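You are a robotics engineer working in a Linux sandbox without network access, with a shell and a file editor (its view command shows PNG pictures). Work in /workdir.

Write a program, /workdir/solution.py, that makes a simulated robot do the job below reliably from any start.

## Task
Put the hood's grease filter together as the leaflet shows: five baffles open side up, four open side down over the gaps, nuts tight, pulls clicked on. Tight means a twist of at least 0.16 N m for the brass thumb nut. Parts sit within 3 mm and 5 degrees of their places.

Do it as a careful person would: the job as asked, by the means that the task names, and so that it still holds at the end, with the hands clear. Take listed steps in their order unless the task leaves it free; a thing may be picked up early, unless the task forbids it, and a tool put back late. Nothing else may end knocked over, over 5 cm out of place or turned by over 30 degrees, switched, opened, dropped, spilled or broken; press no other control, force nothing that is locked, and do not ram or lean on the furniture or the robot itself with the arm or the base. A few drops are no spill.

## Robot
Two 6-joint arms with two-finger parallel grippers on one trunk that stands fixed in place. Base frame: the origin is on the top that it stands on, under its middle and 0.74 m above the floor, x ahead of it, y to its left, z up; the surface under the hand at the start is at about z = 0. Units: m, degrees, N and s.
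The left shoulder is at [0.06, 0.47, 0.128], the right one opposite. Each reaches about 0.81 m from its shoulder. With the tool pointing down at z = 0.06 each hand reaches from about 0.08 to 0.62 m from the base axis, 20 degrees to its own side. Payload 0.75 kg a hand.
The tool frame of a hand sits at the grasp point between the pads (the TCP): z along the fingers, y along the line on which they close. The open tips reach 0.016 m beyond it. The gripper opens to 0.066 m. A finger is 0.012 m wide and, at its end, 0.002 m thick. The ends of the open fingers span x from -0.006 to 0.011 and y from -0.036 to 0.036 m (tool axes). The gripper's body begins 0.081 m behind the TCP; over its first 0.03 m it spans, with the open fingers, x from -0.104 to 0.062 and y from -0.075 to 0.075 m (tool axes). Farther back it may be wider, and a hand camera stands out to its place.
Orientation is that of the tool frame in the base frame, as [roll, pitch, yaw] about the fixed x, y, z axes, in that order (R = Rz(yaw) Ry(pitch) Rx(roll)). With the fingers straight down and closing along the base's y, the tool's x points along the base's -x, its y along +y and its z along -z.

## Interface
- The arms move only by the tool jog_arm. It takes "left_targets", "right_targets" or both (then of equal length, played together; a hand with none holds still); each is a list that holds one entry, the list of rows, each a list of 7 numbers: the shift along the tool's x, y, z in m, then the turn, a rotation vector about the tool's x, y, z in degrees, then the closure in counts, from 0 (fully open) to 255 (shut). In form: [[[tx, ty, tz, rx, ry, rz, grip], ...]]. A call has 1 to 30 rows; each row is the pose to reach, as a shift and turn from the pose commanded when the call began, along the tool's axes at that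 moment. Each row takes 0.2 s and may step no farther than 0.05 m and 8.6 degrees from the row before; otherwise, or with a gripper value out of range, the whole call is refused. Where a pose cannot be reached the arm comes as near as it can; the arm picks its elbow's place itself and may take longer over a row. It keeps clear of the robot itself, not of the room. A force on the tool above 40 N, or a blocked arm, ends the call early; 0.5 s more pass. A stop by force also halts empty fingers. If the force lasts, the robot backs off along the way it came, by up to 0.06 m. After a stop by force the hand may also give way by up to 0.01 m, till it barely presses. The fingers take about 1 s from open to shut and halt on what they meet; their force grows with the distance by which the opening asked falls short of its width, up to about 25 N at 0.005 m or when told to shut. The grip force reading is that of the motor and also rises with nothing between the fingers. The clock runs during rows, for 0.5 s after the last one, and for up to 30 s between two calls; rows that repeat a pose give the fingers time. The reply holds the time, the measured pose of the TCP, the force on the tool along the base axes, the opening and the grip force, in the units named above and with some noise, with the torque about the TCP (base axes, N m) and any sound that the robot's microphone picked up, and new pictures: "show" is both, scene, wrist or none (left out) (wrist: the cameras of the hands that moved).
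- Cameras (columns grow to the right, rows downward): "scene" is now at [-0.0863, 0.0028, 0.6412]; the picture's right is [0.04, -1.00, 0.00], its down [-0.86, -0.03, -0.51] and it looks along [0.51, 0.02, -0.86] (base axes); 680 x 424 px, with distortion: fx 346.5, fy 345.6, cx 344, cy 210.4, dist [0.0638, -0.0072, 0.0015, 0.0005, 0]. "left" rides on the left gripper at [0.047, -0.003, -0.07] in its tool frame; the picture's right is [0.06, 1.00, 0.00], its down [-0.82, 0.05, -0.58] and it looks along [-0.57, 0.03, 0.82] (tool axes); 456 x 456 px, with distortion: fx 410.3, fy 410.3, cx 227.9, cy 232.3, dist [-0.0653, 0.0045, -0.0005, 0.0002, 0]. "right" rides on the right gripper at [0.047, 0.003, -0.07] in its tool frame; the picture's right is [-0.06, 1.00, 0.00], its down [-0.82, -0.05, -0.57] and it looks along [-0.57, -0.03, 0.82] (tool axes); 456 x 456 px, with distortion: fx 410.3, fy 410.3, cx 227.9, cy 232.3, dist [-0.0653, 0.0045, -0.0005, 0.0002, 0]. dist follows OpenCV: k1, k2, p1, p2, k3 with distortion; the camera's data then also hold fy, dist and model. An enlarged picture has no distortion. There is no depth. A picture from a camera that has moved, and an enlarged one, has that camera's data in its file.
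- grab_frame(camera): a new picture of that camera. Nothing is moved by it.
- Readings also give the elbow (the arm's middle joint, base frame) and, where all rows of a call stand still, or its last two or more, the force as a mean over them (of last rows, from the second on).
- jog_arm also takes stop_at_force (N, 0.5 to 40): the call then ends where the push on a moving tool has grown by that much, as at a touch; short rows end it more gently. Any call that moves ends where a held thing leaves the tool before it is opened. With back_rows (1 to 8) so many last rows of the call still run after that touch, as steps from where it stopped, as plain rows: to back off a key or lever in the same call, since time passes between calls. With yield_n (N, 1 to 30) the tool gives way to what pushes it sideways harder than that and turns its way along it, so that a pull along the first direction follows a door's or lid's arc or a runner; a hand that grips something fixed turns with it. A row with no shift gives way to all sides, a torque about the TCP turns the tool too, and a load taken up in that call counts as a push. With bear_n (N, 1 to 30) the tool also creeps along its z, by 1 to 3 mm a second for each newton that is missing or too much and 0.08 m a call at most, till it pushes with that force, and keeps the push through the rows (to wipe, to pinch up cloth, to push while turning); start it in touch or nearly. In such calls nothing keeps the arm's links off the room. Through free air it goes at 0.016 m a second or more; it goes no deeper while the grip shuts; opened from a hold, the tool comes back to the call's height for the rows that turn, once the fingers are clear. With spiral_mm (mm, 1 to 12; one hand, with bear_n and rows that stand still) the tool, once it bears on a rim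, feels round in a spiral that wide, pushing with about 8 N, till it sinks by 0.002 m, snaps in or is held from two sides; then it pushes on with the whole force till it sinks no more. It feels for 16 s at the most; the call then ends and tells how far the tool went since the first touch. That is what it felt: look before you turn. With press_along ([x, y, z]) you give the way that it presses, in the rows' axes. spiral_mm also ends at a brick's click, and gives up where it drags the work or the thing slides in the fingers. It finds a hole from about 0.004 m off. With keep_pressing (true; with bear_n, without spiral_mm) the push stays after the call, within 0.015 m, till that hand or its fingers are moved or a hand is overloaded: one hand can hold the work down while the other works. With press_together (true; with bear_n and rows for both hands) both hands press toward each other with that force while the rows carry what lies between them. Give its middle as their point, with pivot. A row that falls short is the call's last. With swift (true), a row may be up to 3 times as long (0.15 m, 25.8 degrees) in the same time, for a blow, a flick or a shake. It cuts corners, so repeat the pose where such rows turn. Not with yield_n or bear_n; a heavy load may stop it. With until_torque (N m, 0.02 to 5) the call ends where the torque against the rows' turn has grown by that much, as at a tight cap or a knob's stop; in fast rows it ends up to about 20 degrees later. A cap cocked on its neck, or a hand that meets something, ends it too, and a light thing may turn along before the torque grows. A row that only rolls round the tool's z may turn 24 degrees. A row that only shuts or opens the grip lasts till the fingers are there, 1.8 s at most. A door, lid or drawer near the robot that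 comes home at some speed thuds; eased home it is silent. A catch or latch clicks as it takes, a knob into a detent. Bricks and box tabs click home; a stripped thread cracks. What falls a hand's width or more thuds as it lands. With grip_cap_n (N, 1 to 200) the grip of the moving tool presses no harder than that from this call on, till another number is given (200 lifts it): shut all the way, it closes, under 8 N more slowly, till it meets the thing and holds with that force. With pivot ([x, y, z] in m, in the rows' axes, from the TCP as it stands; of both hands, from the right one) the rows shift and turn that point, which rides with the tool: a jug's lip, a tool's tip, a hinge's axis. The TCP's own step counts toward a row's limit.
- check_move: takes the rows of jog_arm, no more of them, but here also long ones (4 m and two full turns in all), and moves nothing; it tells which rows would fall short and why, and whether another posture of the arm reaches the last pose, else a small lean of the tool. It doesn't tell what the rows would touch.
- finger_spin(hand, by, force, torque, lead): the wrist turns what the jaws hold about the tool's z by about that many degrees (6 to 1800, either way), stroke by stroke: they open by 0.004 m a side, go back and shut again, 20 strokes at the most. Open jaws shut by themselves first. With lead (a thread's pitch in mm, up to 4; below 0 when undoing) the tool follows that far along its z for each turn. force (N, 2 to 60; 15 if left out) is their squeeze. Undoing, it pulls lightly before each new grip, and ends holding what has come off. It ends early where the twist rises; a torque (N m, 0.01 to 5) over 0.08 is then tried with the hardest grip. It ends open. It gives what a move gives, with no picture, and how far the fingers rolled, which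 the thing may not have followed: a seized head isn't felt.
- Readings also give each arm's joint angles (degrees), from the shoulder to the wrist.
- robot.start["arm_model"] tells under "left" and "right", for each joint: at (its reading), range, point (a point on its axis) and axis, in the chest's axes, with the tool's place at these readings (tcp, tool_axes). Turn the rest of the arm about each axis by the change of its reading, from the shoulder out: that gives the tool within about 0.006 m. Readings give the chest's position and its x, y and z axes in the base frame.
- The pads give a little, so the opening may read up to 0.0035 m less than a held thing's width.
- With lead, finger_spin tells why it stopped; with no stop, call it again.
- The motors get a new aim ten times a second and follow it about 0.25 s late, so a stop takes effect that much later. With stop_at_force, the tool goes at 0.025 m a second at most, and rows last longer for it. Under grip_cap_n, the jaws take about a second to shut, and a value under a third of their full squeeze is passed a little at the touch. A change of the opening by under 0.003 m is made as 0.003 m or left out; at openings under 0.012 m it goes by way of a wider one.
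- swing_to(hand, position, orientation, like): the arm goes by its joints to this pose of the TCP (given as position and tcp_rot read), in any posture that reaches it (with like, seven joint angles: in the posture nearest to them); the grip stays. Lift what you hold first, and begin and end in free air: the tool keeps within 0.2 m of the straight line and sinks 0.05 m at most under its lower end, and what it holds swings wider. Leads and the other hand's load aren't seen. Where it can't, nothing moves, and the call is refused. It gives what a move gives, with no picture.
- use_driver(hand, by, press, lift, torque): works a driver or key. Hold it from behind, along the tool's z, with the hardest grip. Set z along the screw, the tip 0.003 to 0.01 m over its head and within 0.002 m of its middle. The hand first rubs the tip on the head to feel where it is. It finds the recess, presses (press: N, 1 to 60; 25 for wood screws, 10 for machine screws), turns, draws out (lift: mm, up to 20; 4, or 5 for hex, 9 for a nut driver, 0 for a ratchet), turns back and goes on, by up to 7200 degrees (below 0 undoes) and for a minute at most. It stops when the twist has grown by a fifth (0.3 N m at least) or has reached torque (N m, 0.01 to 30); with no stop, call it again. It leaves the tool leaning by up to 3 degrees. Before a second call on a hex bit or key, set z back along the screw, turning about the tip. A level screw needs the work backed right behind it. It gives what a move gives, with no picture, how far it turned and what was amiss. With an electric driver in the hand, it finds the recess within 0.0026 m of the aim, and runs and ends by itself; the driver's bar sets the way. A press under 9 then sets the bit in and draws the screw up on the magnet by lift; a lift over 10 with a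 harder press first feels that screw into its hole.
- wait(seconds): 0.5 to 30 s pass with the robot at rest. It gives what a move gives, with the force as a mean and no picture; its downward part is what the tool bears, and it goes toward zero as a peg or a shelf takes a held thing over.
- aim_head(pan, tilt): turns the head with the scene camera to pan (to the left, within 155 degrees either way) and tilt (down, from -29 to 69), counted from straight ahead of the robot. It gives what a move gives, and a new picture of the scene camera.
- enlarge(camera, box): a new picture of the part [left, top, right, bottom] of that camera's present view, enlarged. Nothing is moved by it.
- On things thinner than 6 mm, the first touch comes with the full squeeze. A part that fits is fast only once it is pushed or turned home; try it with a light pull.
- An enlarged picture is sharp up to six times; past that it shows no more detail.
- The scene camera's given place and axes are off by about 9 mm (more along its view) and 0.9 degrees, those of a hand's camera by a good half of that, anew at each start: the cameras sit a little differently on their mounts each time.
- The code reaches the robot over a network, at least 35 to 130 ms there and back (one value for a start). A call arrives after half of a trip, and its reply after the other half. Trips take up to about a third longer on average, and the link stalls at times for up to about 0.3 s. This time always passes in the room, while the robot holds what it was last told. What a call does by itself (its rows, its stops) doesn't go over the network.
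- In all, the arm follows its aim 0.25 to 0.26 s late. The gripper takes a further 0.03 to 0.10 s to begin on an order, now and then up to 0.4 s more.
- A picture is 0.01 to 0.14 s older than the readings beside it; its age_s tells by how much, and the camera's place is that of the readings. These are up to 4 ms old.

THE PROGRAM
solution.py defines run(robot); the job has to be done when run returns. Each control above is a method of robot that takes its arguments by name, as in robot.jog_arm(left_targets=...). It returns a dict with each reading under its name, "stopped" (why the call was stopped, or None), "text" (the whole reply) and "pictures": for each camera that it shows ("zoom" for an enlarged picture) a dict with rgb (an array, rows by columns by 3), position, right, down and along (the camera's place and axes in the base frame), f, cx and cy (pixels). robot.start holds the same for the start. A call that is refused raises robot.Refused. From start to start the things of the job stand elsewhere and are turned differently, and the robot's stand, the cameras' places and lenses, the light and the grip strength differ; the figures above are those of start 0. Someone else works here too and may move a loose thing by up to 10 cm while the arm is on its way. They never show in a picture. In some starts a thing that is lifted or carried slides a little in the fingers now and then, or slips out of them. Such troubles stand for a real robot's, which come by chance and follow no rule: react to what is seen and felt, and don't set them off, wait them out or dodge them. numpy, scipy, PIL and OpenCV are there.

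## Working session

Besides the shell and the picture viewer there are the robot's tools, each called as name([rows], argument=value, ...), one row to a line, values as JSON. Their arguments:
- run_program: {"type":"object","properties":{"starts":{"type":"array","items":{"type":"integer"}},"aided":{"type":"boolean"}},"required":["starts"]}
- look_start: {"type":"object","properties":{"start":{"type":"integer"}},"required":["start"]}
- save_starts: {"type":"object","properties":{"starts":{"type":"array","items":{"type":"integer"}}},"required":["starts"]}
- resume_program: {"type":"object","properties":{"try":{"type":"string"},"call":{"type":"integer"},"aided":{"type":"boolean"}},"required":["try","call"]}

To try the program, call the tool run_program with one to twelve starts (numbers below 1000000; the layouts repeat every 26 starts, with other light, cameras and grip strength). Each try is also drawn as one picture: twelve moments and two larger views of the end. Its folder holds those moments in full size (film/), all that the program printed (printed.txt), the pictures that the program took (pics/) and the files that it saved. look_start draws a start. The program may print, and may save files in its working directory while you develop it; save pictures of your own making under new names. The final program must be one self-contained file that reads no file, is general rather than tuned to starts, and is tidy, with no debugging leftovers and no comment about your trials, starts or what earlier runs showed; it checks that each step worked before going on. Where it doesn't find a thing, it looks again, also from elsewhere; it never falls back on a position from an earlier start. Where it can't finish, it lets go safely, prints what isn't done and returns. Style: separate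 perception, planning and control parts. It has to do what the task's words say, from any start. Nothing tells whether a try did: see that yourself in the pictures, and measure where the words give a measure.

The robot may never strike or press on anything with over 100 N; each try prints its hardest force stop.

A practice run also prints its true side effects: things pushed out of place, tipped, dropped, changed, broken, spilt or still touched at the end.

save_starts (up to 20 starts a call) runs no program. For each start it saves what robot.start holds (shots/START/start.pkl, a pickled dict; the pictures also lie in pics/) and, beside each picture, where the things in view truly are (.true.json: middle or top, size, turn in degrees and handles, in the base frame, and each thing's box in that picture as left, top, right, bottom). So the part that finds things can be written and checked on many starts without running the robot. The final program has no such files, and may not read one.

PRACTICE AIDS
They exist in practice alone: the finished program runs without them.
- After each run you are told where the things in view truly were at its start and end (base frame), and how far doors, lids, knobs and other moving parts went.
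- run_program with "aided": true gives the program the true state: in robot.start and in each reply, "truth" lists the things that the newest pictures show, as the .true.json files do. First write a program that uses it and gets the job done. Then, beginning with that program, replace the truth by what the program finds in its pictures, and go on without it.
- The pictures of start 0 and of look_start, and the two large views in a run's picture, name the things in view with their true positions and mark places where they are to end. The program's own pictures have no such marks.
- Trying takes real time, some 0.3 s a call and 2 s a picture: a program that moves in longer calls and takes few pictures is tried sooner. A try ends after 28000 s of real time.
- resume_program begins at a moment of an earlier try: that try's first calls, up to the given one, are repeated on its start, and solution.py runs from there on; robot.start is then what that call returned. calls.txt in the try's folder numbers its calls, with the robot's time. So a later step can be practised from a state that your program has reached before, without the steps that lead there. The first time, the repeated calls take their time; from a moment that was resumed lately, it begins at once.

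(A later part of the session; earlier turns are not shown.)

```bash
cd /workdir; cat src/e_eyes.py; cat dev/helpers.py
```

```text
# ======================================================================================
# Perception: the bench and the things on it
# ======================================================================================

class Thing(Body):
    """The frame, a part, a mat or the leaflet. Its parent is the hand that holds it or the frame that it sits in.

    It is `pinned` once its ends have been seen. `sureness` is the merit by which its way up beat the other one.
    """

    def __init__(self, belief, kind):
        super().__init__(belief, None, np.eye(4), spread(0, 0))
        self.kind, self.found, self.pinned, self.sureness, self.setbacks = kind, False, False, 0.0, 0

    @property
    def shape(self):
        return self.kind.shape

    def set_loose(self, place, deviations):
        """Starts afresh from a pose in the room; the doubt is along its heading, across it and upward."""
        self.put(None, place, spread(0, 0))
        self.belief.loosen(self.block, deviations, place[:3, :3].T @ rot(Z * heading(place)))

    def misfit(self, target):
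        """How far its ends are from those at a target pose: the most sideways, and the highest."""
        misses = carry(self.pose(), self.kind.ends) - carry(target, self.kind.ends)
        return float(np.hypot(misses[:, 0], misses[:, 1]).max()), float(misses[:, 2].max())


class Relief:
    """The height of whatever stands on the table, as a grid."""

    CELL = 1.5 * MM
    CORNER, SIZE = np.array([-0.24, -0.9]), np.array([760, 1200])

    def __init__(self, solids):
        self.tight = np.zeros(self.SIZE, np.float32)
        for shape, place in solids:
            for planes, corners in shape.solids:
                normals = planes[:, :3] @ place[:3, :3].T
                self._add(normals, planes[:, 3] - normals @ place[:3, 3], carry(place, corners))
        self.roomy = cv2.dilate(self.tight, np.ones((5, 5)))

    def _cells(self, points):
        return ((points[..., :2] - self.CORNER) / self.CELL + 0.5).astype(int).clip(0, self.SIZE - 1)

    def _add(self, normals, offsets, corners):
        low, high = self._cells(corners.min(axis=0) - self.CELL), self._cells(corners.max(axis=0) + self.CELL) + 1
        xs, ys = (self.CORNER[k] + self.CELL * np.arange(low[k], high[k]) for k in (0, 1))
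        offsets = offsets - 0.6 * self.CELL * np.hypot(normals[:, 0], normals[:, 1])
        room = -(xs[:, None, None] * normals[:, 0] + ys[:, None] * normals[:, 1] + offsets)
        up = normals[:, 2] > 1e-4
        top = (room[..., up] / normals[up, 2]).min(axis=2)
        inside = (room[..., ~up] >= top[..., None] * normals[~up, 2]).all(axis=2)
        window = self.tight[low[0]:high[0], low[1]:high[1]]
        np.maximum(window, np.where(inside, np.minimum(top, corners[:, 2].max()), 0), out=window)

    def under(self, points, roomy=False):
        """The heights at these points; `roomy` counts in what stands a few millimetres beside them."""
        cells = self._cells(points)
        return (self.roomy if roomy else self.tight)[cells[..., 0], cells[..., 1]]

    def headroom(self, points, roomy=False):
        """How far the lowest of each set of points stays above it."""
        return (points[..., 2] - self.under(points, roomy)).min(axis=-1)


class Bench:
    """Everything that is known about the robot's arms and what stands around them."""

    def __init__(self, start):
        self.belief = Belief()
        self.hands = {side: Hand(self.belief, side, start) for side in SIDES}
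        self.things = [Thing(self.belief, kind) for kind in KINDS for _ in range(kind.count)]
        self.frame, self.leaflet = self.things[:2]
        self.fixtures = [(HEAD_POLE, np.eye(4))]
        self.fixtures += [(ARM_BASE, shift(*hand.linkage.shoulder[:2])) for hand in self.hands.values()]

    def found(self):
        return [thing for thing in self.things if thing.found]

    def missing(self, kind):
        """The things not found that may turn out to be of this kind."""
        return [thing for thing in self.things if thing.kind.name == kind.name and not thing.found]

    def loose(self, kind):
        return [thing for thing in self.found() if thing.kind is kind and thing.parent is None]

    def held(self, side):
        return next((thing for thing in self.found() if thing.parent is self.hands[side]), None)

    def relief(self, without=()):
        """The relief of all that is not held. The leaflet counts with a margin and with the wall behind it."""
        standing = [thing for thing in self.found() if thing not in without and not isinstance(thing.parent, Hand)]
        return Relief(self.fixtures + [(BACKDROP if thing is self.leaflet else thing.shape, thing.pose())
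                                       for thing in standing])


class Eyes:
    """Takes pictures and corrects the belief by them."""

    PINNED = 0.7

    def __init__(self, link, bench):
        self.link, self.bench, self.belief, self.hands = link, bench, bench.belief, bench.hands
        self.wide = View(link.reply["pictures"]["scene"])
        self.head = Body(self.belief, None, self.wide.reported, spread((4.5, 4.5, 8), 0.6))
        for side, hand in self.hands.items():
            hand.read_view(View(link.reply["pictures"][side]))

    def from_hand(self, side):
        hand = self.hands[side]
        view = View(self.link.call("grab_frame", camera=side)["pictures"][side])
        hand.read_view(view)
        view.camera = hand.camera
        return view

    def aim_head(self, point):
        x, y, z = point - self.head.pose()[:3, 3]
        pan, tilt = math.atan2(point[1], point[0] + 0.12) / DEG, math.atan2(-z, math.hypot(x, y)) / DEG
        self.wide = View(self.link.call("aim_head", pan=pan, tilt=min(tilt, 68.0))["pictures"]["scene"])
        self.head.nominal = self.wide.reported

    def from_head(self, points, border=0.02):
        """An enlarged picture of the head's camera that holds these points."""
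        if not self.wide.contains(self.wide.project(carry(inv(self.head.pose()), points)), 15).all():
            self.aim_head(points.mean(axis=0))
        local = carry(inv(self.head.pose()), points)
        pixels = self.wide.project(local)
        half = np.ptp(pixels, axis=0) / 2 + border * self.wide.focal / local[:, 2].mean()
        half = np.clip((half / self.wide.size).max(), 1 / 12, 0.45) * self.wide.size
        middle = np.clip((pixels.min(axis=0) + pixels.max(axis=0)) / 2, half, self.wide.size - half)
        corners = np.r_[middle - half, middle + half].round().astype(int).tolist()
        view = View(self.link.call("enlarge", camera="scene", box=corners)["pictures"]["zoom"])
        self.head.nominal, view.camera = view.reported, self.head
        return view

    def blockers(self, view, thing, state=None):
        """The (shape, pose, margin) of whatever may hide a thing in a picture."""
        found = [(other.shape, other.pose(state), -0.12 * MM) for other in self.bench.found()
                 if thing not in (other, other.parent) and other.kind is not MATS]
        for hand in self.hands.values():
            solids = hand.solids(hand.joints, state)
            found.append((*solids[0], 1.5 * MM))
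            if view.camera is not hand.camera:
                found += [(*solid, 5 * MM) for solid in solids[1:]]
        return found

    def fit(self, view, thing, doubt=np.zeros(6), start=None):
        """Fits a thing to a picture, together with the parts that sit in it.

        For this fit alone, the thing is supposed to be in more doubt, and to have slipped along its length as far
        as a `start` pose in the camera's axes.
        """
        before = thing.nominal, self.belief.covariance.copy()
        if start is not None:
            thing.slip((inv(thing.pose()) @ view.camera.pose() @ start)[0, 3])
        thing.loosen(doubt)
        shape = thing.shape.joined([(part.shape, part.local()) for part in self.bench.found() if part.parent is thing])
        fit = self.belief.fit(view, view.camera, thing, shape, functools.partial(self.blockers, view, thing), start)
        fit.supposed, fit.doubt = (thing.nominal, self.belief.covariance), doubt
        thing.nominal, self.belief.covariance = before
        return fit

    def bare(self, view, thing):
        """For a long part, the picture without the leaflet and the other things' edges, which could pass for its own."""
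        if not thing.kind.is_long:
            return view
        free, found, thing.found = view.free.copy(), thing.found, False
        for other in self.bench.found():
            if other.kind is LEAFLETS:
                points = carry(inv(view.camera.pose()) @ other.pose(), LEAFLET.skin(0.02) * 1.04 - 0.012 * X)
                if (ahead := points[:, 2] > 0.02).any():
                    cv2.fillConvexPoly(free, cv2.convexHull(view.project(points[ahead]).astype(np.int32)), 0)
            elif not other.parent:
                self.fit(view, other).blank(free)
        thing.found = found
        return view.masked(free)

    def pin(self, view, thing, fit):
        """The fit of a long part whose ends don't show where they should, made anew wherever along it they do."""
        if not thing.kind.is_long or thing.parent is self.bench.frame or fit.pinned > 0.8 or fit.support < 0.35:
            return fit
        other = self.fit(view, thing, fit.doubt + spread((1.5, 0, 0), 0), fit.best_slide())
        other.merit -= 5 * thing.pinned
        return other if other.pinned > self.PINNED and other.merit > fit.merit else fit

    def learn(self, thing, fit):
        thing.nominal, self.belief.covariance = fit.supposed
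        self.belief.accept(fit)
        thing.pinned = thing.pinned or fit.pinned > self.PINNED

    def see(self, view, thing, least, *jumps):
        """Whether the picture shows the thing about where it is believed to be; if so, the belief learns from it.

        With `jumps`, the thing may also have moved by about one of them since it was last seen, and a long part
        any way along its length.
        """
        fit = self.fit(view, thing)
        if jumps:
            fit = self.pin(view, thing, fit)
            if fit.support < 0.85 and fit.extent > (45 if thing.kind is FRAMES else 0):
                others = [self.fit(view, thing, jump * [not thing.kind.is_long, 1, 1, 1, 1, 1]) for jump in jumps]
                other = max(others, key=lambda fit: fit.merit)
                if other.merit > fit.merit + 0.8 * math.sqrt(other.extent):
                    fit = self.pin(view, thing, other)
        if fit.support >= least:
            self.learn(thing, fit)
        return fit.support >= least

    def see_from_afar(self, view, thing, least):
        """Like `see` for a camera whose own place may still be far from known."""
        fit = self.fit(view, thing)
        if fit.support < 0.78:
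            fit.widen()
        if fit.support >= least:
            self.learn(thing, fit)
        return fit.support >= least

    def see_in_all(self, views, thing, least, jump):
        """Like `see` with several pictures, which have to show together that the thing has moved."""
        start, accounts = (self.belief.mean, self.belief.covariance), []
        for doubt, order in ((0 * jump, views), (jump, views), (jump, views[::-1])):
            self.belief.mean, self.belief.covariance = (array.copy() for array in start)
            thing.loosen(doubt)
            fits = []
            for view in order:
                fits.append(self.fit(view, thing))
                if fits[-1].support >= least:
                    self.learn(thing, fits[-1])
            merit = sum(fit.merit for fit in fits) - 0.8 * doubt.any() * math.sqrt(sum(fit.extent for fit in fits))
            accounts.append((merit, max(fit.support for fit in fits), self.belief.mean, self.belief.covariance))
        _, support, self.belief.mean, self.belief.covariance = max(accounts, key=lambda account: account[0])
        return support >= least

    def see_fingers(self, view, side):
        """Finds where the hand's camera sits by the outline of the empty fingers."""
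        hand = self.hands[side]
        fit = self.belief.fit(view, hand.camera, hand, finger_faces(round(hand.opening / MM)), lambda state: [])
        if fit.support >= 0.7:
            self.belief.accept(fit)
        return fit.support >= 0.7
import glob,os,sys,time,pickle,traceback,json
from mont import mont
np.set_printoptions(suppress=True,linewidth=200,precision=2)
def mmd(g): return np.r_[g[:3]*1000,g[3:]/DEG].round(1)
def P(T): return '(%.0f %.0f %.1f yaw %.1f tilt %.1f)'%(*T[:3,3]*1000,heading(T)/DEG,math.acos(np.clip(T[2,2],-1,1))/DEG)
def draw(fit,k=1,im=None):
    if im is None: im=cv2.resize(fit.view.rgb,None,fx=k,fy=k,interpolation=cv2.INTER_CUBIC)
    if len(fit.chosen) and hasattr(fit,'found') and len(fit.found)==len(fit.chosen):
        for u,v,f in zip(fit.pixels(fit.unknowns,-0.0003),fit.pixels(fit.unknowns,0.0003),fit.found):
            cv2.line(im,tuple((((u+.5)*k-.5)*16).astype(int)),tuple((((v+.5)*k-.5)*16).astype(int)),(0,255,0) if f>.5 else (255,0,0),1,cv2.LINE_AA,4)
    return im
def save(name,im): cv2.imwrite(name,np.ascontiguousarray(im[...,::-1]))
NAMES={id(k.shape):k.name.split()[-1] for k in KINDS}
class Dbg:
    quiet=False; n=0; t0=time.time(); calls=0; time=0; file=None; view=None; im=None; name=None; row=0; robot=None; fits=[]; stop=None; truth=[]; truth_at=-1; moves=0; frame=None
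class Halt(BaseException): pass
Finder.orderly=False; Thing.pinned=False; Thing.sureness=0.0; Job.setbacks_in_hand=0; Seat.turns=0.0; Finder.lost=[]; Job.troubled=None; Link.snaps=0; Fastening.snaps=0
def log(*a):
    if Dbg.file is None: Dbg.file=open('log.txt','a')
    print('[%d %.0fs]'%(Dbg.calls,Dbg.time),*a,file=Dbg.file,flush=True)
SHARED={k:v for k,v in globals().items() if isinstance(v,(Shape,Kind))}
class _P(pickle.Pickler):
    def persistent_id(self,o):
        if isinstance(o,(Shape,Kind)):
            for k,v in SHARED.items():
                if v is o: return k
        if o is Dbg.robot and o is not None: return 'robot'
        if isinstance(o,np.ndarray) and o.shape==(8000,4,4): return 'meet'
class _U(pickle.Unpickler):
    def persistent_load(self,k):
        if k=='meet': return Planner(type('B',(),{'hands':0})).meeting_poses
        return Dbg.robot if k=='robot' else SHARED[k]
def checkpoint(job):
    os.makedirs('ck',exist_ok=True)
    w=job.eyes.wide; keep=(w.rgb,w.log,w._maps); w.rgb=w.log=None; w._maps={}
    l=job.eyes.link; r=l.reply; l.reply={k:v for k,v in r.items() if k!='pictures'}
    with open('ck/%04d.pkl'%Dbg.calls,'wb') as f: _P(f).dump(job)
    w.rgb,w.log,w._maps=keep; l.reply=r
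def restore(run,call):
    with open('/workdir/runs/%s/ck/%04d.pkl'%(run,call),'rb') as f: state=_U(f).load()
    Dbg.calls=call
    return state
def wrap_method(cls,name,before=None,after=None):
    f0=getattr(cls,name)
    def f(self,*a,**k):
        try:
            if before: before(self,*a,**k)
        except Exception as e: log('HOOKERR',name,repr(e))
        t=time.time(); r=f0(self,*a,**k)
        try:
            if after: after(self,r,time.time()-t,*a,**k)
        except Exception as e: log('HOOKERR',name,repr(e))
        return r
    f.__name__=name; setattr(cls,name,f)
def F(arm): return np.array(arm.link.reply[arm.side+'_force']).round(0)
def instrument(robot,pics=True):
    Dbg.robot=robot
    os.makedirs('fits',exist_ok=True)
    def fitted(self,f,dt,view,camera,body,shape,blockers,start=None):
        if Dbg.quiet: return
        f.name=body.kind.name.split()[-1] if hasattr(body,'kind') else 'fingers'; f.ch=mmd(offset(inv(f.place(np.zeros(6)))@f.place(f.unknowns)))
        f.im=draw(f) if pics else None
        if Dbg.view is not view.rgb: Dbg.view,Dbg.im,Dbg.name,Dbg.row=view.rgb,view.rgb.copy(),'fits/%04d%s.jpg'%(Dbg.calls,'H' if view.size[0]>460 else ''),0
        Dbg.fits.append(f)
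    wrap_method(Belief,'fit',after=fitted)
    def show(f,tag):
        log('   ',tag,'H' if f.view.size[0]>460 else 'w',f.name,'%.2f%s ext %.0f u %.1f'%(f.support,'/p%.2f'%f.pinned*(f.name in('baffle','bar')),f.extent,norm(f.unknowns)),f.ch,'of',' '.join('%.2f/%.0f'%(g.support,g.merit) for g in Dbg.fits),'(#%d)'%([g is f for g in Dbg.fits]+[True]).index(True)); Dbg.fits=[]
        if pics:
            m=(f.im!=f.view.rgb).any(2); Dbg.im[m]=f.im[m]; Dbg.row+=1
            cv2.putText(Dbg.im,'c%d %s %s %.2f'%(Dbg.calls,tag,f.name,f.support),(4,14+13*Dbg.row),0,0.4,(255,255,0),1); cv2.imwrite(Dbg.name,Dbg.im[...,::-1],[cv2.IMWRITE_JPEG_QUALITY,90])
    wrap_method(Belief,'accept',before=lambda self,f:show(f,'ok'))
    def flush(*a,**k):
        if Dbg.fits: show(max(Dbg.fits,key=lambda f:f.merit),'NO')
    for c,n in ((Eyes,'see'),(Eyes,'see_in_all'),(Eyes,'see_from_afar'),(Eyes,'see_fingers'),(Finder,'confirm'),(Finder,'_verify'),(Finder,'in_seat')): wrap_method(c,n,after=flush)
    wrap_method(Eyes,'bare',before=lambda self,*a:(flush(),setattr(Dbg,'quiet',True)),after=lambda *a:(setattr(Dbg,'fits',[]),setattr(Dbg,'quiet',False)))
    wrap_method(Finder,'_best',before=lambda self,v,t,places,*a:(flush(),log('  try',t.kind.name,P(places[0]))))
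    wrap_method(Overhead,'candidates',after=lambda self,r,dt,k,*a:r and log('  cands',k.name,*['%.2f(%.0f %.0f %.0f)'%(s,*p[:2]*1000,y/DEG) for s,p,y in sorted(r,key=lambda c:-c[0])[:9]]))
    c0=Link.call
    def call(self,name,**kw):
        flush()
        try: r=c0(self,name,**kw)
        except Exception as e:
            log('REFUSED',name,e); raise
        Dbg.calls+=1; Dbg.time=r.get('time',Dbg.time)
        if r.get('truth') and name in('enlarge','grab_frame'):
            tr=r['truth']; tr=tr['things'] if isinstance(tr,dict) else tr
            if Dbg.truth_at!=Dbg.moves: Dbg.truth=[]
            Dbg.truth=Dbg.truth+tr; Dbg.truth_at=Dbg.moves
            with open('truth.jsonl','a') as f: f.write(json.dumps([Dbg.calls,[(t['name'],[round(x*1000,1) for x in t['centre']],t['yaw'],t['tilt']) for t in tr]])+'\n')
        if name in('jog_arm','swing_to'): Dbg.moves+=1
        if r.get('stopped'): log('STOPPED',name,r['stopped'])
        extra=[l for l in r['text'].split('\n') if not l.startswith(('time','left_','right_','chest','head pan','left joints','right joints','stops so far'))]
        if extra and name not in('enlarge','grab_frame','check_move','aim_head','swing_to'): log('TEXT',name,extra)
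        return r
    Link.call=call
    def versus(self,r,dt,side,thing,*a,**k):
        if Dbg.truth_at!=Dbg.moves: return
        key=thing.kind.name.split()[-1]; p=thing.pose()[:3,3]*1000
        c=[t for t in Dbg.truth if key in t['name']]
        Dbg.frame=next((t for t in Dbg.truth if 'frame' in t['name']),Dbg.frame)
        if not c or not Dbg.frame: return
        t=min(c,key=lambda t:norm(np.array(t['centre'])*1000-p))
        fe=self.frame.pose()[:3,3]*1000-np.array(Dbg.frame['centre'])*[1000,1000,0]
        z=carry(thing.pose(),thing.shape.corners)[:,2]*1000
        log('  TRUTH',key,'err',(p-np.array(t['centre'])*1000-fe).round(1),'frame err',fe.round(1),'foot/top err',(np.array([z.min(),z.max()])-np.array(t['foot_top_z'])*1000).round(1),'true rel',((np.array(t['centre'])-Dbg.frame['centre'])*1000+[0,0,25]).round(),'yaw',t['yaw'],Dbg.frame['yaw'],'tilt',t['tilt'])
    wrap_method(Skills,'watch',after=versus); wrap_method(Skills,'inspect',after=versus); wrap_method(Fastening,'_stroke',after=lambda self,r,dt,arm,seat,*a:log('  stroke from turns %.2f'%seat.turns,'seated'*int(r)))
    def world(self,*a,**k):
        for t in self.bench.things: log('  thing',t.kind.name,P(t.pose()) if t.found else 'MISSING')
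    wrap_method(Job,'survey',after=world)
    def step(self):
        checkpoint(self); log('CK real %.0f cpu %.0f'%(time.time()-Dbg.t0,time.process_time()),'open',[len(s) for s in self.open_seats()])
        if Dbg.stop and Dbg.stop(self): raise Halt
    for n in ('advance','survey','draw_frame'): wrap_method(Job,n,before=step)
    wrap_method(Job,'calibrate',after=lambda self,r,dt,s:log('calibrated',s,self.bench.belief.mean[self.bench.hands[s].zeros]/DEG,'cam',mmd(self.bench.belief.mean[self.bench.hands[s].camera.block]),'head',mmd(self.bench.belief.mean[self.eyes.head.block])))
    wrap_method(Job,'recover',before=lambda self:(log('SETBACK',sys.exc_info()[1]),setattr(Dbg,'n',Dbg.n+1)))
    wrap_method(Planner,'next_pick',after=lambda self,r,dt,*a:r and log('PICK',r[0].name,'play %.0f'%(r.play*1000),(r[0].place[:2,3]*1000),r[2],P(r[4]),'grip',mmd(offset(inv(r[4])@r[3]@turn(Y,math.pi))),'%.1fs'%dt))
    wrap_method(Planner,'next_move',after=lambda self,r,dt,s,t,seat:log('MOVE',r[0],s,P(r[1][0] if r[0]=='pass' else r[1]),'held',mmd(offset(inv(t.local())@turn(Y,math.pi))),*(['then',mmd(offset(r[1][2]@turn(Y,math.pi)))] if r[0]=='pass' else []),'%.1fs'%dt))
    wrap_method(Planner,'frame_pull',after=lambda self,r,dt:log('PULL FRAME',r and (r[0],r[2]*1000)))
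    wrap_method(Planner,'upright_hand',after=lambda self,r,dt,*a:log('UPRIGHT',r[0],np.degrees(r[1])))
    wrap_method(Thing,'misfit',after=lambda self,r,dt,T:log('  misfit %.1f %.1f'%(r[0]*1000,r[1]*1000),mmd(gap(T,self.pose()))))
    wrap_method(Arm,'learn_sag',before=lambda self:log('  dq',self.side[0],(self.hand.joints-self.goal)/DEG,'bias',self.bias/DEG))
    wrap_method(Arm,'open_to',after=lambda self,r,dt,w:log('  open',self.side[0],'%.0f -> %.1f'%(w*1000,self.hand.opening*1000),F(self),mmd(gap(self.intended(),self.hand.pose()))))
    wrap_method(Arm,'slide',after=lambda self,r,dt,*a,**k:log('  slid',self.side[0],'%.0f'%(self.hand.pose()[2,3]*1000),mmd(gap(a[-1],self.hand.pose())),F(self)))
    wrap_method(Arm,'roll',after=lambda self,r,dt,a,*b,**k:a>0 and log('  roll %.0f'%(self.goal[5]/DEG),'twist %.2f'%self.twist(),'z %.1f'%(self.hand.pose()[2,3]*1000),'w %.1f'%(self.hand.opening*1000),F(self),'STOP'*r))
    wrap_method(Fastening,'_tighten',after=lambda self,r,dt,*a:log('  tightened %.2f'%r,'friction %.2f'%a[2]))
def force_drops(share,seed):
    '''practice only: lets some parts fall during the lift or the carry'''
    rng=np.random.default_rng(seed); st=dict(mode=None,side=None,travel=False,last=None)
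    def arm(self,r,dt,side,thing,grip):
        st['mode']=None
        if rng.random()<share*(0.3 if thing is st['last'] else 1.5 if thing.kind in(BARS,PULLS) else 1) and thing.kind is not EDGEWISE: st.update(mode='lift' if rng.random()<0.4 else 'carry',side=side,last=thing)
    wrap_method(Skills,'_close_on',after=arm)
    wrap_method(Skills,'_let_go',before=lambda *a:st.update(mode=None))
    wrap_method(Skills,'travel',before=lambda *a:st.update(travel=True),after=lambda *a:st.update(travel=False))
    c1=Link.call
    def call(self,name,**kw):
        key='%s_targets'%st['side']
        if st['mode'] and name=='jog_arm' and key in kw and len(kw[key][0])>4 and kw[key][0][0][6]==255 and (st['mode']=='lift' or st['travel']):
            rows=[list(r) for r in kw[key][0]]; n=len(rows); k=int(n*(rng.uniform(0.6,0.95) if st['mode']=='lift' else rng.uniform(0.25,0.9)))
            rows=(rows+[list(rows[-1]) for _ in range(3)])[:k+3]
            for r in rows[k:]: r[6]=95
            log('FORCED DROP',st['mode'],k,'of',n); st.update(mode=None,travel=False)
            c1(self,name,**{key:[rows]}); r=c1(self,name,**{key:[[[0,0,0,0,0,0,255]]]}); r['stopped']='the held thing left the tool (forced)'
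            return r
        return c1(self,name,**kw)
    Link.call=call
def dev_run(robot,resume=None,stop=None,drops=0):
    instrument(robot); Dbg.stop=stop
    if drops: force_drops(drops,int(os.getcwd().split('start')[-1]))
    try:
        job=restore(*resume) if resume else Job(robot)
        job.work(); job.finish(); log('END real %.0f'%(time.time()-Dbg.t0),[len(s) for s in job.open_seats()])
    except Halt: log('HALT')
    except Exception:
        log('CRASH',traceback.format_exc()); print('CRASH',sys.exc_info()[1])
DOWN=rot(Y*math.pi)
def down(x,y,z,yaw=0,lean=0): return pose((x,y,z),rot(Z*yaw*DEG)@rot(-Y*lean*DEG)@DOWN)
```

```bash
cd /workdir; sed -n 1051,1160p runs/037_start137/log.txt | grep -v " dq \| ok [wH] frame" | cut -c1-190
```

```text
[549 818s] MOVE seat left (476 5 30.8 yaw -90.4 tilt 0.1) held [-12.8  -0.2  13.   -0.1 -20.2  -0.1] 0.2s
[551 821s]     ok w bar 0.90/p0.92 ext 28 u 0.5 [-0.1  0.   0.   0.1  0.   0. ] of 0.90/14 (#0)
[551 821s]   TRUTH bar err [ 0.7 -1.4  0.6] frame err [-0.3 -2.7 -0. ] foot/top err [0.9 0.3] true rel [118.   1.  87.] yaw -91.0 -90.0 tilt 1
[552 823s]   slid l 67 [-1.5 -0.6 -2.4 -0.  -0.3 -0.1] [-1.  1. -0.]
[553 823s]     ok w bar 0.91/p0.70 ext 28 u 0.2 [-0. -0. -0.  0.  0.  0.] of 0.91/15 0.89/9 (#0)
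[554 823s]     ok H bar 0.95/p0.96 ext 55 u 2.0 [-0.8 -1.2 -0.1  0.1 -0.  -0.2] of 0.95/29 (#0)
[554 823s]   TRUTH bar err [-1.8  0.1 -0. ] frame err [ 0.1 -2.4 -0. ] foot/top err [0.8 0.1] true rel [119.  -1.  54.] yaw -90.0 -90.0 tilt 0
[554 823s]   misfit 4.7 -2.8 [-3.9 -0.4 -2.8  0.  -0.3 -0.5]
[555 825s]   slid l 68 [-0.1  0.7 -2.2  0.3  0.5 -0.3] [-3.  3. -1.]
[556 825s]     ok w bar 0.94/p0.83 ext 28 u 0.2 [ 0.  0. -0.  0. -0.  0.] of 0.94/16 (#0)
[556 825s]   TRUTH bar err [-1.5 -0.3 -0.1] frame err [ 0.1 -2.4 -0. ] foot/top err [0.1 0.6] true rel [122.   0.  55.] yaw -90.0 -90.0 tilt 0
[556 825s]   misfit 1.1 -1.5 [-0.6  0.2 -1.9  0.2  0.4 -0.2]
[557 827s]   slid l 68 [ 0.2  0.3 -1.5  0.2  0.5  0.1] [ 4. -3. -3.]
[558 827s]     ok w bar 0.87/p0.61 ext 28 u 0.1 [ 0. -0. -0.  0.  0.  0.] of 0.87/14 0.89/9 (#0)
[558 827s]   TRUTH bar err [-1.4 -0.3  0.6] frame err [ 0.1 -2.4 -0. ] foot/top err [-0.2  0.3] true rel [122.   0.  55.] yaw -90.0 -90.0 tilt 1
[558 827s]   misfit 0.7 -0.9 [-0.5  0.2 -1.3  0.2  0.5  0.1]
[559 829s]   slid l 65 [ 2.4 -1.3  8.1 -0.7 -0.6  0.5] [ 9. -7.  6.]
[560 829s]     ok w bar 0.85/p0.63 ext 28 u 0.4 [ 0.   0.   0.  -0.1  0.   0. ] of 0.85/13 0.92/10 (#0)
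[560 829s]   TRUTH bar err [-1.1  0.   0.5] frame err [-0.1 -2.2 -0. ] foot/top err [-1.6  2.5] true rel [125.  -2.  52.] yaw -90.0 -90.0 tilt 1
[560 829s]   misfit 4.0 10.0 [ 2.8 -1.4  8.7 -0.7 -0.7  0.6]
[561 834s]   slid l 65 [ 2.6 -2.1  8.2 -0.9 -0.7  0.3] [ 11. -10.   2.]
[562 834s]     ok w bar 0.85/p0.69 ext 28 u 0.4 [ 0.   0.   0.  -0.1  0.   0. ] of 0.85/13 0.90/10 (#0)
[562 834s]   TRUTH bar err [-0.9  0.1  0.4] frame err [-0.1 -2.3 -0. ] foot/top err [-1.7  2.5] true rel [124.  -3.  52.] yaw -90.0 -90.0 tilt 1
[562 834s]   misfit 3.4 10.0 [ 2.  -2.3  8.6 -0.8 -0.6  0.3]
[563 835s]   slid l 79 [ 0.2  1.5 -6.   0.5  0.2  0.1] [-2.  2. -4.]
[564 835s]     ok w bar 0.98/p0.99 ext 29 u 0.4 [ 0.1 -0.   0.  -0.   0.  -0. ] of 0.75/10 0.98/12 (#1)
[565 835s]     ok H bar 0.94/p0.98 ext 67 u 5.1 [ 3.7  0.2  0.5  0.   0.2 -0.2] of 0.94/20 (#0)
[565 835s]   TRUTH bar err [-0.2 -0.7  0.1] frame err [ 0.  -2.2 -0. ] foot/top err [1.  0.1] true rel [121.   2.  66.] yaw -90.0 -90.0 tilt 1
[566 838s]   slid l 70 [ 2.3 -0.4  0.6 -0.2 -0.5  0. ] [ 7. -6. -2.]
[567 838s]     ok w bar 0.79/p0.30 ext 28 u 0.5 [-0.1  0.   0.  -0.   0.   0. ] of 0.79/11 0.97/11 0.93/15 (#0)
[568 838s]     ok H bar 0.93/p0.96 ext 54 u 1.3 [ 0.3 -0.1  0.  -0.   0.  -0.1] of 0.93/29 (#0)
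[568 838s]   TRUTH bar err [-0.7 -0.4  0.4] frame err [ 0.3 -2.3 -0. ] foot/top err [0.8 0.9] true rel [123.  -1.  57.] yaw -90.0 -90.0 tilt 0
[568 838s]   misfit 1.8 0.9 [ 1.2 -0.9  0.6 -0.2 -0.4  0.1]
[569 840s]   slid l 69 [-0.1  0.2 -1.1 -0.   0.1  0.1] [ 3. -3. -1.]
[570 840s]     ok w bar 0.90/p0.65 ext 28 u 0.3 [-0. -0.  0.  0.  0. -0.] of 0.90/15 0.97/11 (#0)
[570 840s]   TRUTH bar err [-0.8 -0.7  0.9] frame err [ 0.3 -2.4 -0. ] foot/top err [ 1.8 -0.1] true rel [121.   0.  55.] yaw -90.0 -90.0 tilt 0
[570 840s]   misfit 1.2 -0.9 [-0.9 -0.2 -0.9 -0.   0.1  0.1]
[571 841s]   slid l 72 [ 0.   0.6  1.9  0.2  0.  -0.1] [-9.  8. -3.]
[572 841s]     ok w bar 0.90/p0.68 ext 28 u 0.4 [-0. -0.  0.  0.  0. -0.] of 0.90/15 0.98/12 (#0)
[572 841s]   TRUTH bar err [-0.4 -0.8  0.4] frame err [ 0.3 -2.4 -0. ] foot/top err [0.7 0.1] true rel [121.   1.  58.] yaw -90.0 -90.0 tilt 1
[572 841s]   misfit 0.9 2.1 [-0.4  0.7  1.6  0.2  0.  -0.1]
[573 843s]   slid l 65 [ 0.8 -0.3  8.5 -0.5 -0.3 -0.5] [ 1.  1. 14.]
[574 843s]     ok w bar 0.98/p0.97 ext 28 u 0.3 [ 0.  -0.1 -0.1  0.   0.8 -0.1] of 0.74/10 0.69/3 0.98/16 (#2)
[574 843s]   TRUTH bar err [-0.9 -0.4  0.3] frame err [ 0.3 -2.4 -0. ] foot/top err [0.4 1. ] true rel [122.  -1.  52.] yaw -91.0 -90.0 tilt 0
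[574 843s]   misfit 1.3 8.9 [ 0.  -0.8  8.5  0.3 -0.4 -0.6]
[575 848s]   slid l 58 [ 1.  -0.1  1.3 -0.3 -0.3 -0.2] [ 11. -10.   0.]
[576 848s]     ok w bar 0.96/p0.00 ext 23 u 1.2 [ 0.  -0.1 -0.9 -0.1  5.  -0.3] of 0.40/1 0.45/-3 0.96/12 0.96/7 (#2)
[576 848s]   TRUTH bar err [-0.7 -0.   0.4] frame err [ 0.2 -2.4 -0. ] foot/top err [0.4 0.4] true rel [122.  -1.  44.] yaw -91.0 -90.0 tilt 5
[576 848s]   misfit 1.4 8.9 [ 0.3 -0.5  0.6  4.8 -0.3 -0.5]
[577 850s]   slid l 80 [-0.2  0.7 -5.2  0.3  0.5 -0.1] [ 1. -2. -5.]
[578 850s]     ok w bar 0.98/p0.96 ext 25 u 0.2 [ 0. -0. -0. -0.  0. -0.] of 0.98/15 (#0)
[578 850s]   TRUTH bar err [ 0.1 -1.   1. ] frame err [ 0.2 -2.4 -0. ] foot/top err [0.4 0.5] true rel [120.   1.  65.] yaw -91.0 -90.0 tilt 5
[579 852s]   slid l 67 [ 0.9  1.  -2.4  0.4  0.2  0.2] [10. -8. -2.]
[580 852s]     ok w bar 0.94/p0.99 ext 25 u 0.1 [-0.  0.  0. -0. -0.  0.] of 0.94/14 (#0)
[581 852s]     ok H bar 0.93/p0.95 ext 48 u 0.7 [ 0.1  0.2  0.1 -0.2  0.  -0. ] of 0.93/26 (#0)
[581 852s]   TRUTH bar err [-0.7 -1.1  0.8] frame err [ 0.4 -2.2 -0. ] foot/top err [0.6 0.8] true rel [122.   1.  54.] yaw -90.0 -90.0 tilt 1
[581 852s]   misfit 0.8 -1.4 [ 0.2  0.5 -2.   0.4  0.4  0.2]
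[582 854s]   slid l 61 [ 0.8 -0.6  4.2 -0.5 -0.4 -0.4] [ 2. -2.  5.]
[583 854s]     ok w bar 0.95/p0.00 ext 22 u 0.7 [ 0.1 -0.  -0.7  0.1  3.5  0.1] of 0.24/-4 0.95/12 0.96/8 (#1)
[583 854s]   TRUTH bar err [-0.9 -0.5  0.2] frame err [ 0.4 -2.2 -0. ] foot/top err [0.3 1.1] true rel [122.  -1.  47.] yaw -90.0 -90.0 tilt 3
[583 854s]   misfit 1.2 8.8 [ 0.  -0.9  3.4  3.1 -0.4 -0.4]
[583 854s]   misfit 1.2 8.8 [ 0.  -0.9  3.4  3.1 -0.4 -0.4]
[584 856s]   slid l 81 [ 0.2 -0.2 -3.2 -0.2  0.3 -0.1] [ 2. -1. -5.]
[585 856s]     ok w bar 0.96/p0.98 ext 24 u 0.8 [ 0.  -0.  -0.   0.   0.1 -0. ] of 0.96/14 (#0)
[585 856s]   TRUTH bar err [-0.8 -1.  -0. ] frame err [ 0.4 -2.3 -0. ] foot/top err [0.3 0.6] true rel [121.   0.  68.] yaw -90.0 -90.0 tilt 3
[586 858s]   slid l 67 [ 0.9  0.4 -2.4  0.1  0.   0.1] [11. -8. -3.]
[587 858s]     ok w bar 0.90/p0.97 ext 24 u 0.4 [-0.  0. -0. -0.  0. -0.] of 0.90/12 (#0)
[588 858s]     ok H bar 0.92/p0.95 ext 47 u 0.6 [-0.1  0.1  0.1 -0.2  0.  -0. ] of 0.92/25 (#0)
[588 858s]   TRUTH bar err [-0.6 -0.2  0.8] frame err [ 0.3 -2.3 -0. ] foot/top err [0.4 0.2] true rel [122.   0.  54.] yaw -90.0 -90.0 tilt 0
[588 858s]   misfit 0.4 -1.8 [ 0.3  0.2 -2.   0.1  0.2 -0. ]
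[589 860s]   slid l 61 [ 0.6 -0.7  5.1 -0.6 -0.5 -0.4] [ 1. -1.  4.]
[590 860s]     ok w bar 0.98/p0.97 ext 21 u 0.6 [ 0.1  0.  -0.6 -0.   3.   0.1] of 0.44/1 0.50/-2 0.98/12 (#2)
[590 860s]   TRUTH bar err [-0.9 -0.1  0.4] frame err [ 0.3 -2.4 -0. ] foot/top err [-0.2  0.9] true rel [122.  -1.  48.] yaw -90.0 -90.0 tilt 2
[590 860s]   misfit 1.0 9.0 [-0.  -0.7  4.6  2.5 -0.5 -0.3]
[590 860s]   misfit 1.0 9.0 [-0.  -0.7  4.6  2.5 -0.5 -0.3]
[591 862s]   slid l 82 [-0.5 -0.2 -1.6 -0.3  0.2 -0.2] [ 0. -1. -6.]
[591 862s] SETBACK the clamp bar doesn't go into its seat
[592 863s]   slid l 103 [-0.9  0.  -2.3 -0.4  0.3 -0.3] [-0. -1. -5.]
[592 863s] CK real 1842 cpu 193 open [1, 4, 2]
```

```bash
cd /workdir; grep -n "MOVE \|PICK \|SETBACK\|END\|FORCED" runs/037_start141/log.txt | tail -42 | cut -c1-200; ls runs/037_start137/ck | tr '\n' ' '
```

```text
620:[328 519s] FORCED DROP lift 5 of 6
621:[330 522s] SETBACK the left arm stopped: the held thing left the tool (forced)
631:[338 529s] PICK upper baffle play 14 [ 0. 24.] left (331 453 16.2 yaw -180.0 tilt 180.0) grip [ -4.   0. -13.  -0. 180.  -0.] 2.0s
640:[344 540s] FORCED DROP lift 5 of 6
641:[346 543s] SETBACK the left arm stopped: the held thing left the tool (forced)
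652:[355 550s] PICK upper baffle play 14 [ 0. 72.] left (332 337 16.2 yaw -180.0 tilt 180.0) grip [ -4.   0. -13.   0. 180.   0.] 1.4s
660:[361 562s] FORCED DROP lift 5 of 6
661:[363 565s] SETBACK the left arm stopped: the held thing left the tool (forced)
671:[371 572s] PICK upper baffle play 14 [  0. -72.] right (332 -242 16.2 yaw 180.0 tilt 180.0) grip [ -4.   0. -13.   0. 180.  -0.] 1.1s
686:[380 586s] MOVE seat right (337 -22 17.0 yaw 179.5 tilt 179.9) held [  -3.1    0.   -11.2   -0.1 -179.5    0.2] 0.5s
729:[395 601s] PICK upper baffle play 14 [ 0. 24.] left (331 455 16.0 yaw 179.7 tilt 180.0) grip [ -4.   0. -13.   0. 180.   0.] 1.1s
743:[405 618s] MOVE seat left (338 73 17.0 yaw 179.6 tilt 179.9) held [  -3.6    0.   -12.1   -0.4 -179.5   -0.1] 0.5s
744:[405 618s] FORCED DROP carry 5 of 12
745:[407 623s] SETBACK the left arm stopped: the held thing left the tool (forced)
755:[415 631s] PICK upper baffle play 14 [ 0. 24.] left (333 512 16.0 yaw -179.7 tilt 180.0) grip [ -4.  -0. -13.   0. 180.  -0.] 1.3s
768:[423 645s] MOVE seat left (338 73 17.0 yaw 179.6 tilt 179.9) held [  -4.2    0.   -11.8    0.1 -179.     0. ] 0.6s
817:[440 664s] PICK upper baffle play 14 [ 0. 72.] left (329 341 16.1 yaw -179.8 tilt 180.0) grip [ -4.  -0. -13.   0. 180.   0.] 0.8s
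831:[448 675s] MOVE seat left (338 121 17.0 yaw 179.5 tilt 179.9) held [  -3.6   -0.   -12.3   -0.2 -179.7   -0. ] 0.5s
832:[448 675s] FORCED DROP carry 6 of 8
833:[450 680s] SETBACK the left arm stopped: the held thing left the tool (forced)
890:[473 688s] PICK upper baffle play 14 [ 0. 72.] right (343 170 44.1 yaw -178.7 tilt 15.1) grip [54.9  1.5  9.2 -6.8 30.   1.8] 0.8s
906:[483 740s] MOVE pass right (285 68 179.4 yaw -152.3 tilt 97.0) held [54.3  0.  11.   0.  30.  -0. ] then [ -4.   0. -13.   0. 180.   0.] 0.6s
927:[499 771s] MOVE seat left (338 121 17.0 yaw 179.5 tilt 179.9) held [  -6.7    0.6   -7.1    0.2 -178.7   -3.3] 0.5s
1078:[557 840s] SETBACK the upper baffle doesn't go into its seat
1081:[558 841s] MOVE seat left (338 121 17.0 yaw 179.5 tilt 179.9) held [ -11.9    0.5   -9.9    0.5 -175.6   -2.9] 0.5s
1252:[622 904s] SETBACK the upper baffle doesn't go into its seat
1255:[623 905s] SETBACK there is no place to set the baffle down
1258:[624 906s] MOVE pass left (294 19 176.1 yaw 77.0 tilt 133.4) held [-18.5   0.    5.9   0.  179.    6. ] then [-78.    0.   13.3   0.  -30.    0. ] 0.6s
1266:[629 917s] SETBACK the baffle doesn't show to the other hand
1270:[631 920s] SETBACK there is no place to set the baffle down
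1274:[633 923s] MOVE pass left (294 19 176.1 yaw 77.0 tilt 133.4) held [-18.7   0.    5.8   0.  178.9   6. ] then [-78.    0.   13.3   0.  -30.    0. ] 0.6s
1282:[639 935s] SETBACK the baffle doesn't show to the other hand
1286:[641 938s] SETBACK there is no place to set the baffle down
1290:[643 941s] MOVE pass left (316 -47 178.8 yaw 75.2 tilt 128.6) held [-20.6   0.1   4.3  -0.8 177.6   6.4] then [-78.    0.   13.3   0.  -30.    0. ] 0.6s
1298:[649 954s] SETBACK the baffle doesn't show to the other hand
1302:[651 957s] SETBACK there is no place to set the baffle down
1306:[653 960s] MOVE pass left (316 -47 178.8 yaw 75.2 tilt 128.6) held [-21.5  -0.    5.1  -0.3 177.3   6.1] then [-78.    0.   13.3   0.  -30.    0. ] 0.6s
1314:[659 972s] SETBACK the baffle doesn't show to the other hand
1317:[661 976s] SETBACK there is no place to set the baffle down
1320:[663 979s] SETBACK there is no place to set the baffle down
1323:[665 982s] SETBACK there is no place to set the baffle down
1326:[668 989s] END real 2154 [2, 2, 4, 2]
0031.pkl 0062.pkl 0074.pkl 0084.pkl 0110.pkl 0120.pkl 0124.pkl 0136.pkl 0146.pkl 0165.pkl 0175.pkl 0192.pkl 0202.pkl 0215.pkl 0235.pkl 0244.pkl 0247.pkl 0261.pkl 0277.pkl 0280.pkl 0289.pkl 0304.pkl 0313.pkl 0330.pkl 0341.pkl 0345.pkl 0362.pkl 0370.pkl 0373.pkl 0379.pkl 0387.pkl 0391.pkl 0394.pkl 0399.pkl 0414.pkl 0419.pkl 0433.pkl 0442.pkl 0448.pkl 0457.pkl 0463.pkl 0466.pkl 0474.pkl 0489.pkl 0499.pkl 0514.pkl 0523.pkl 0538.pkl 0549.pkl 0592.pkl 0607.pkl 0619.pkl 0634.pkl 0682.pkl 0683.pkl 0698.pkl 0711.pkl 0714.pkl 0722.pkl 0726.pkl 0731.pkl 0739.pkl 0743.pkl 0750.pkl 0758.pkl 0762.pkl 0767.pkl 0775.pkl 0788.pkl 0847.pkl 0856.pkl 0871.pkl 0978.pkl 0989.pkl 0995.pkl 1006.pkl 1013.pkl 1021.pkl 1043.pkl 1104.pkl 1114.pkl 1128.pkl 1146.pkl 1243.pkl 1253.pkl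 1271.pkl 1281.pkl 1291.pkl 1296.pkl 1304.pkl 1312.pkl 1325.pkl 1331.pkl 1340.pkl 1354.pkl 1371.pkl 
```

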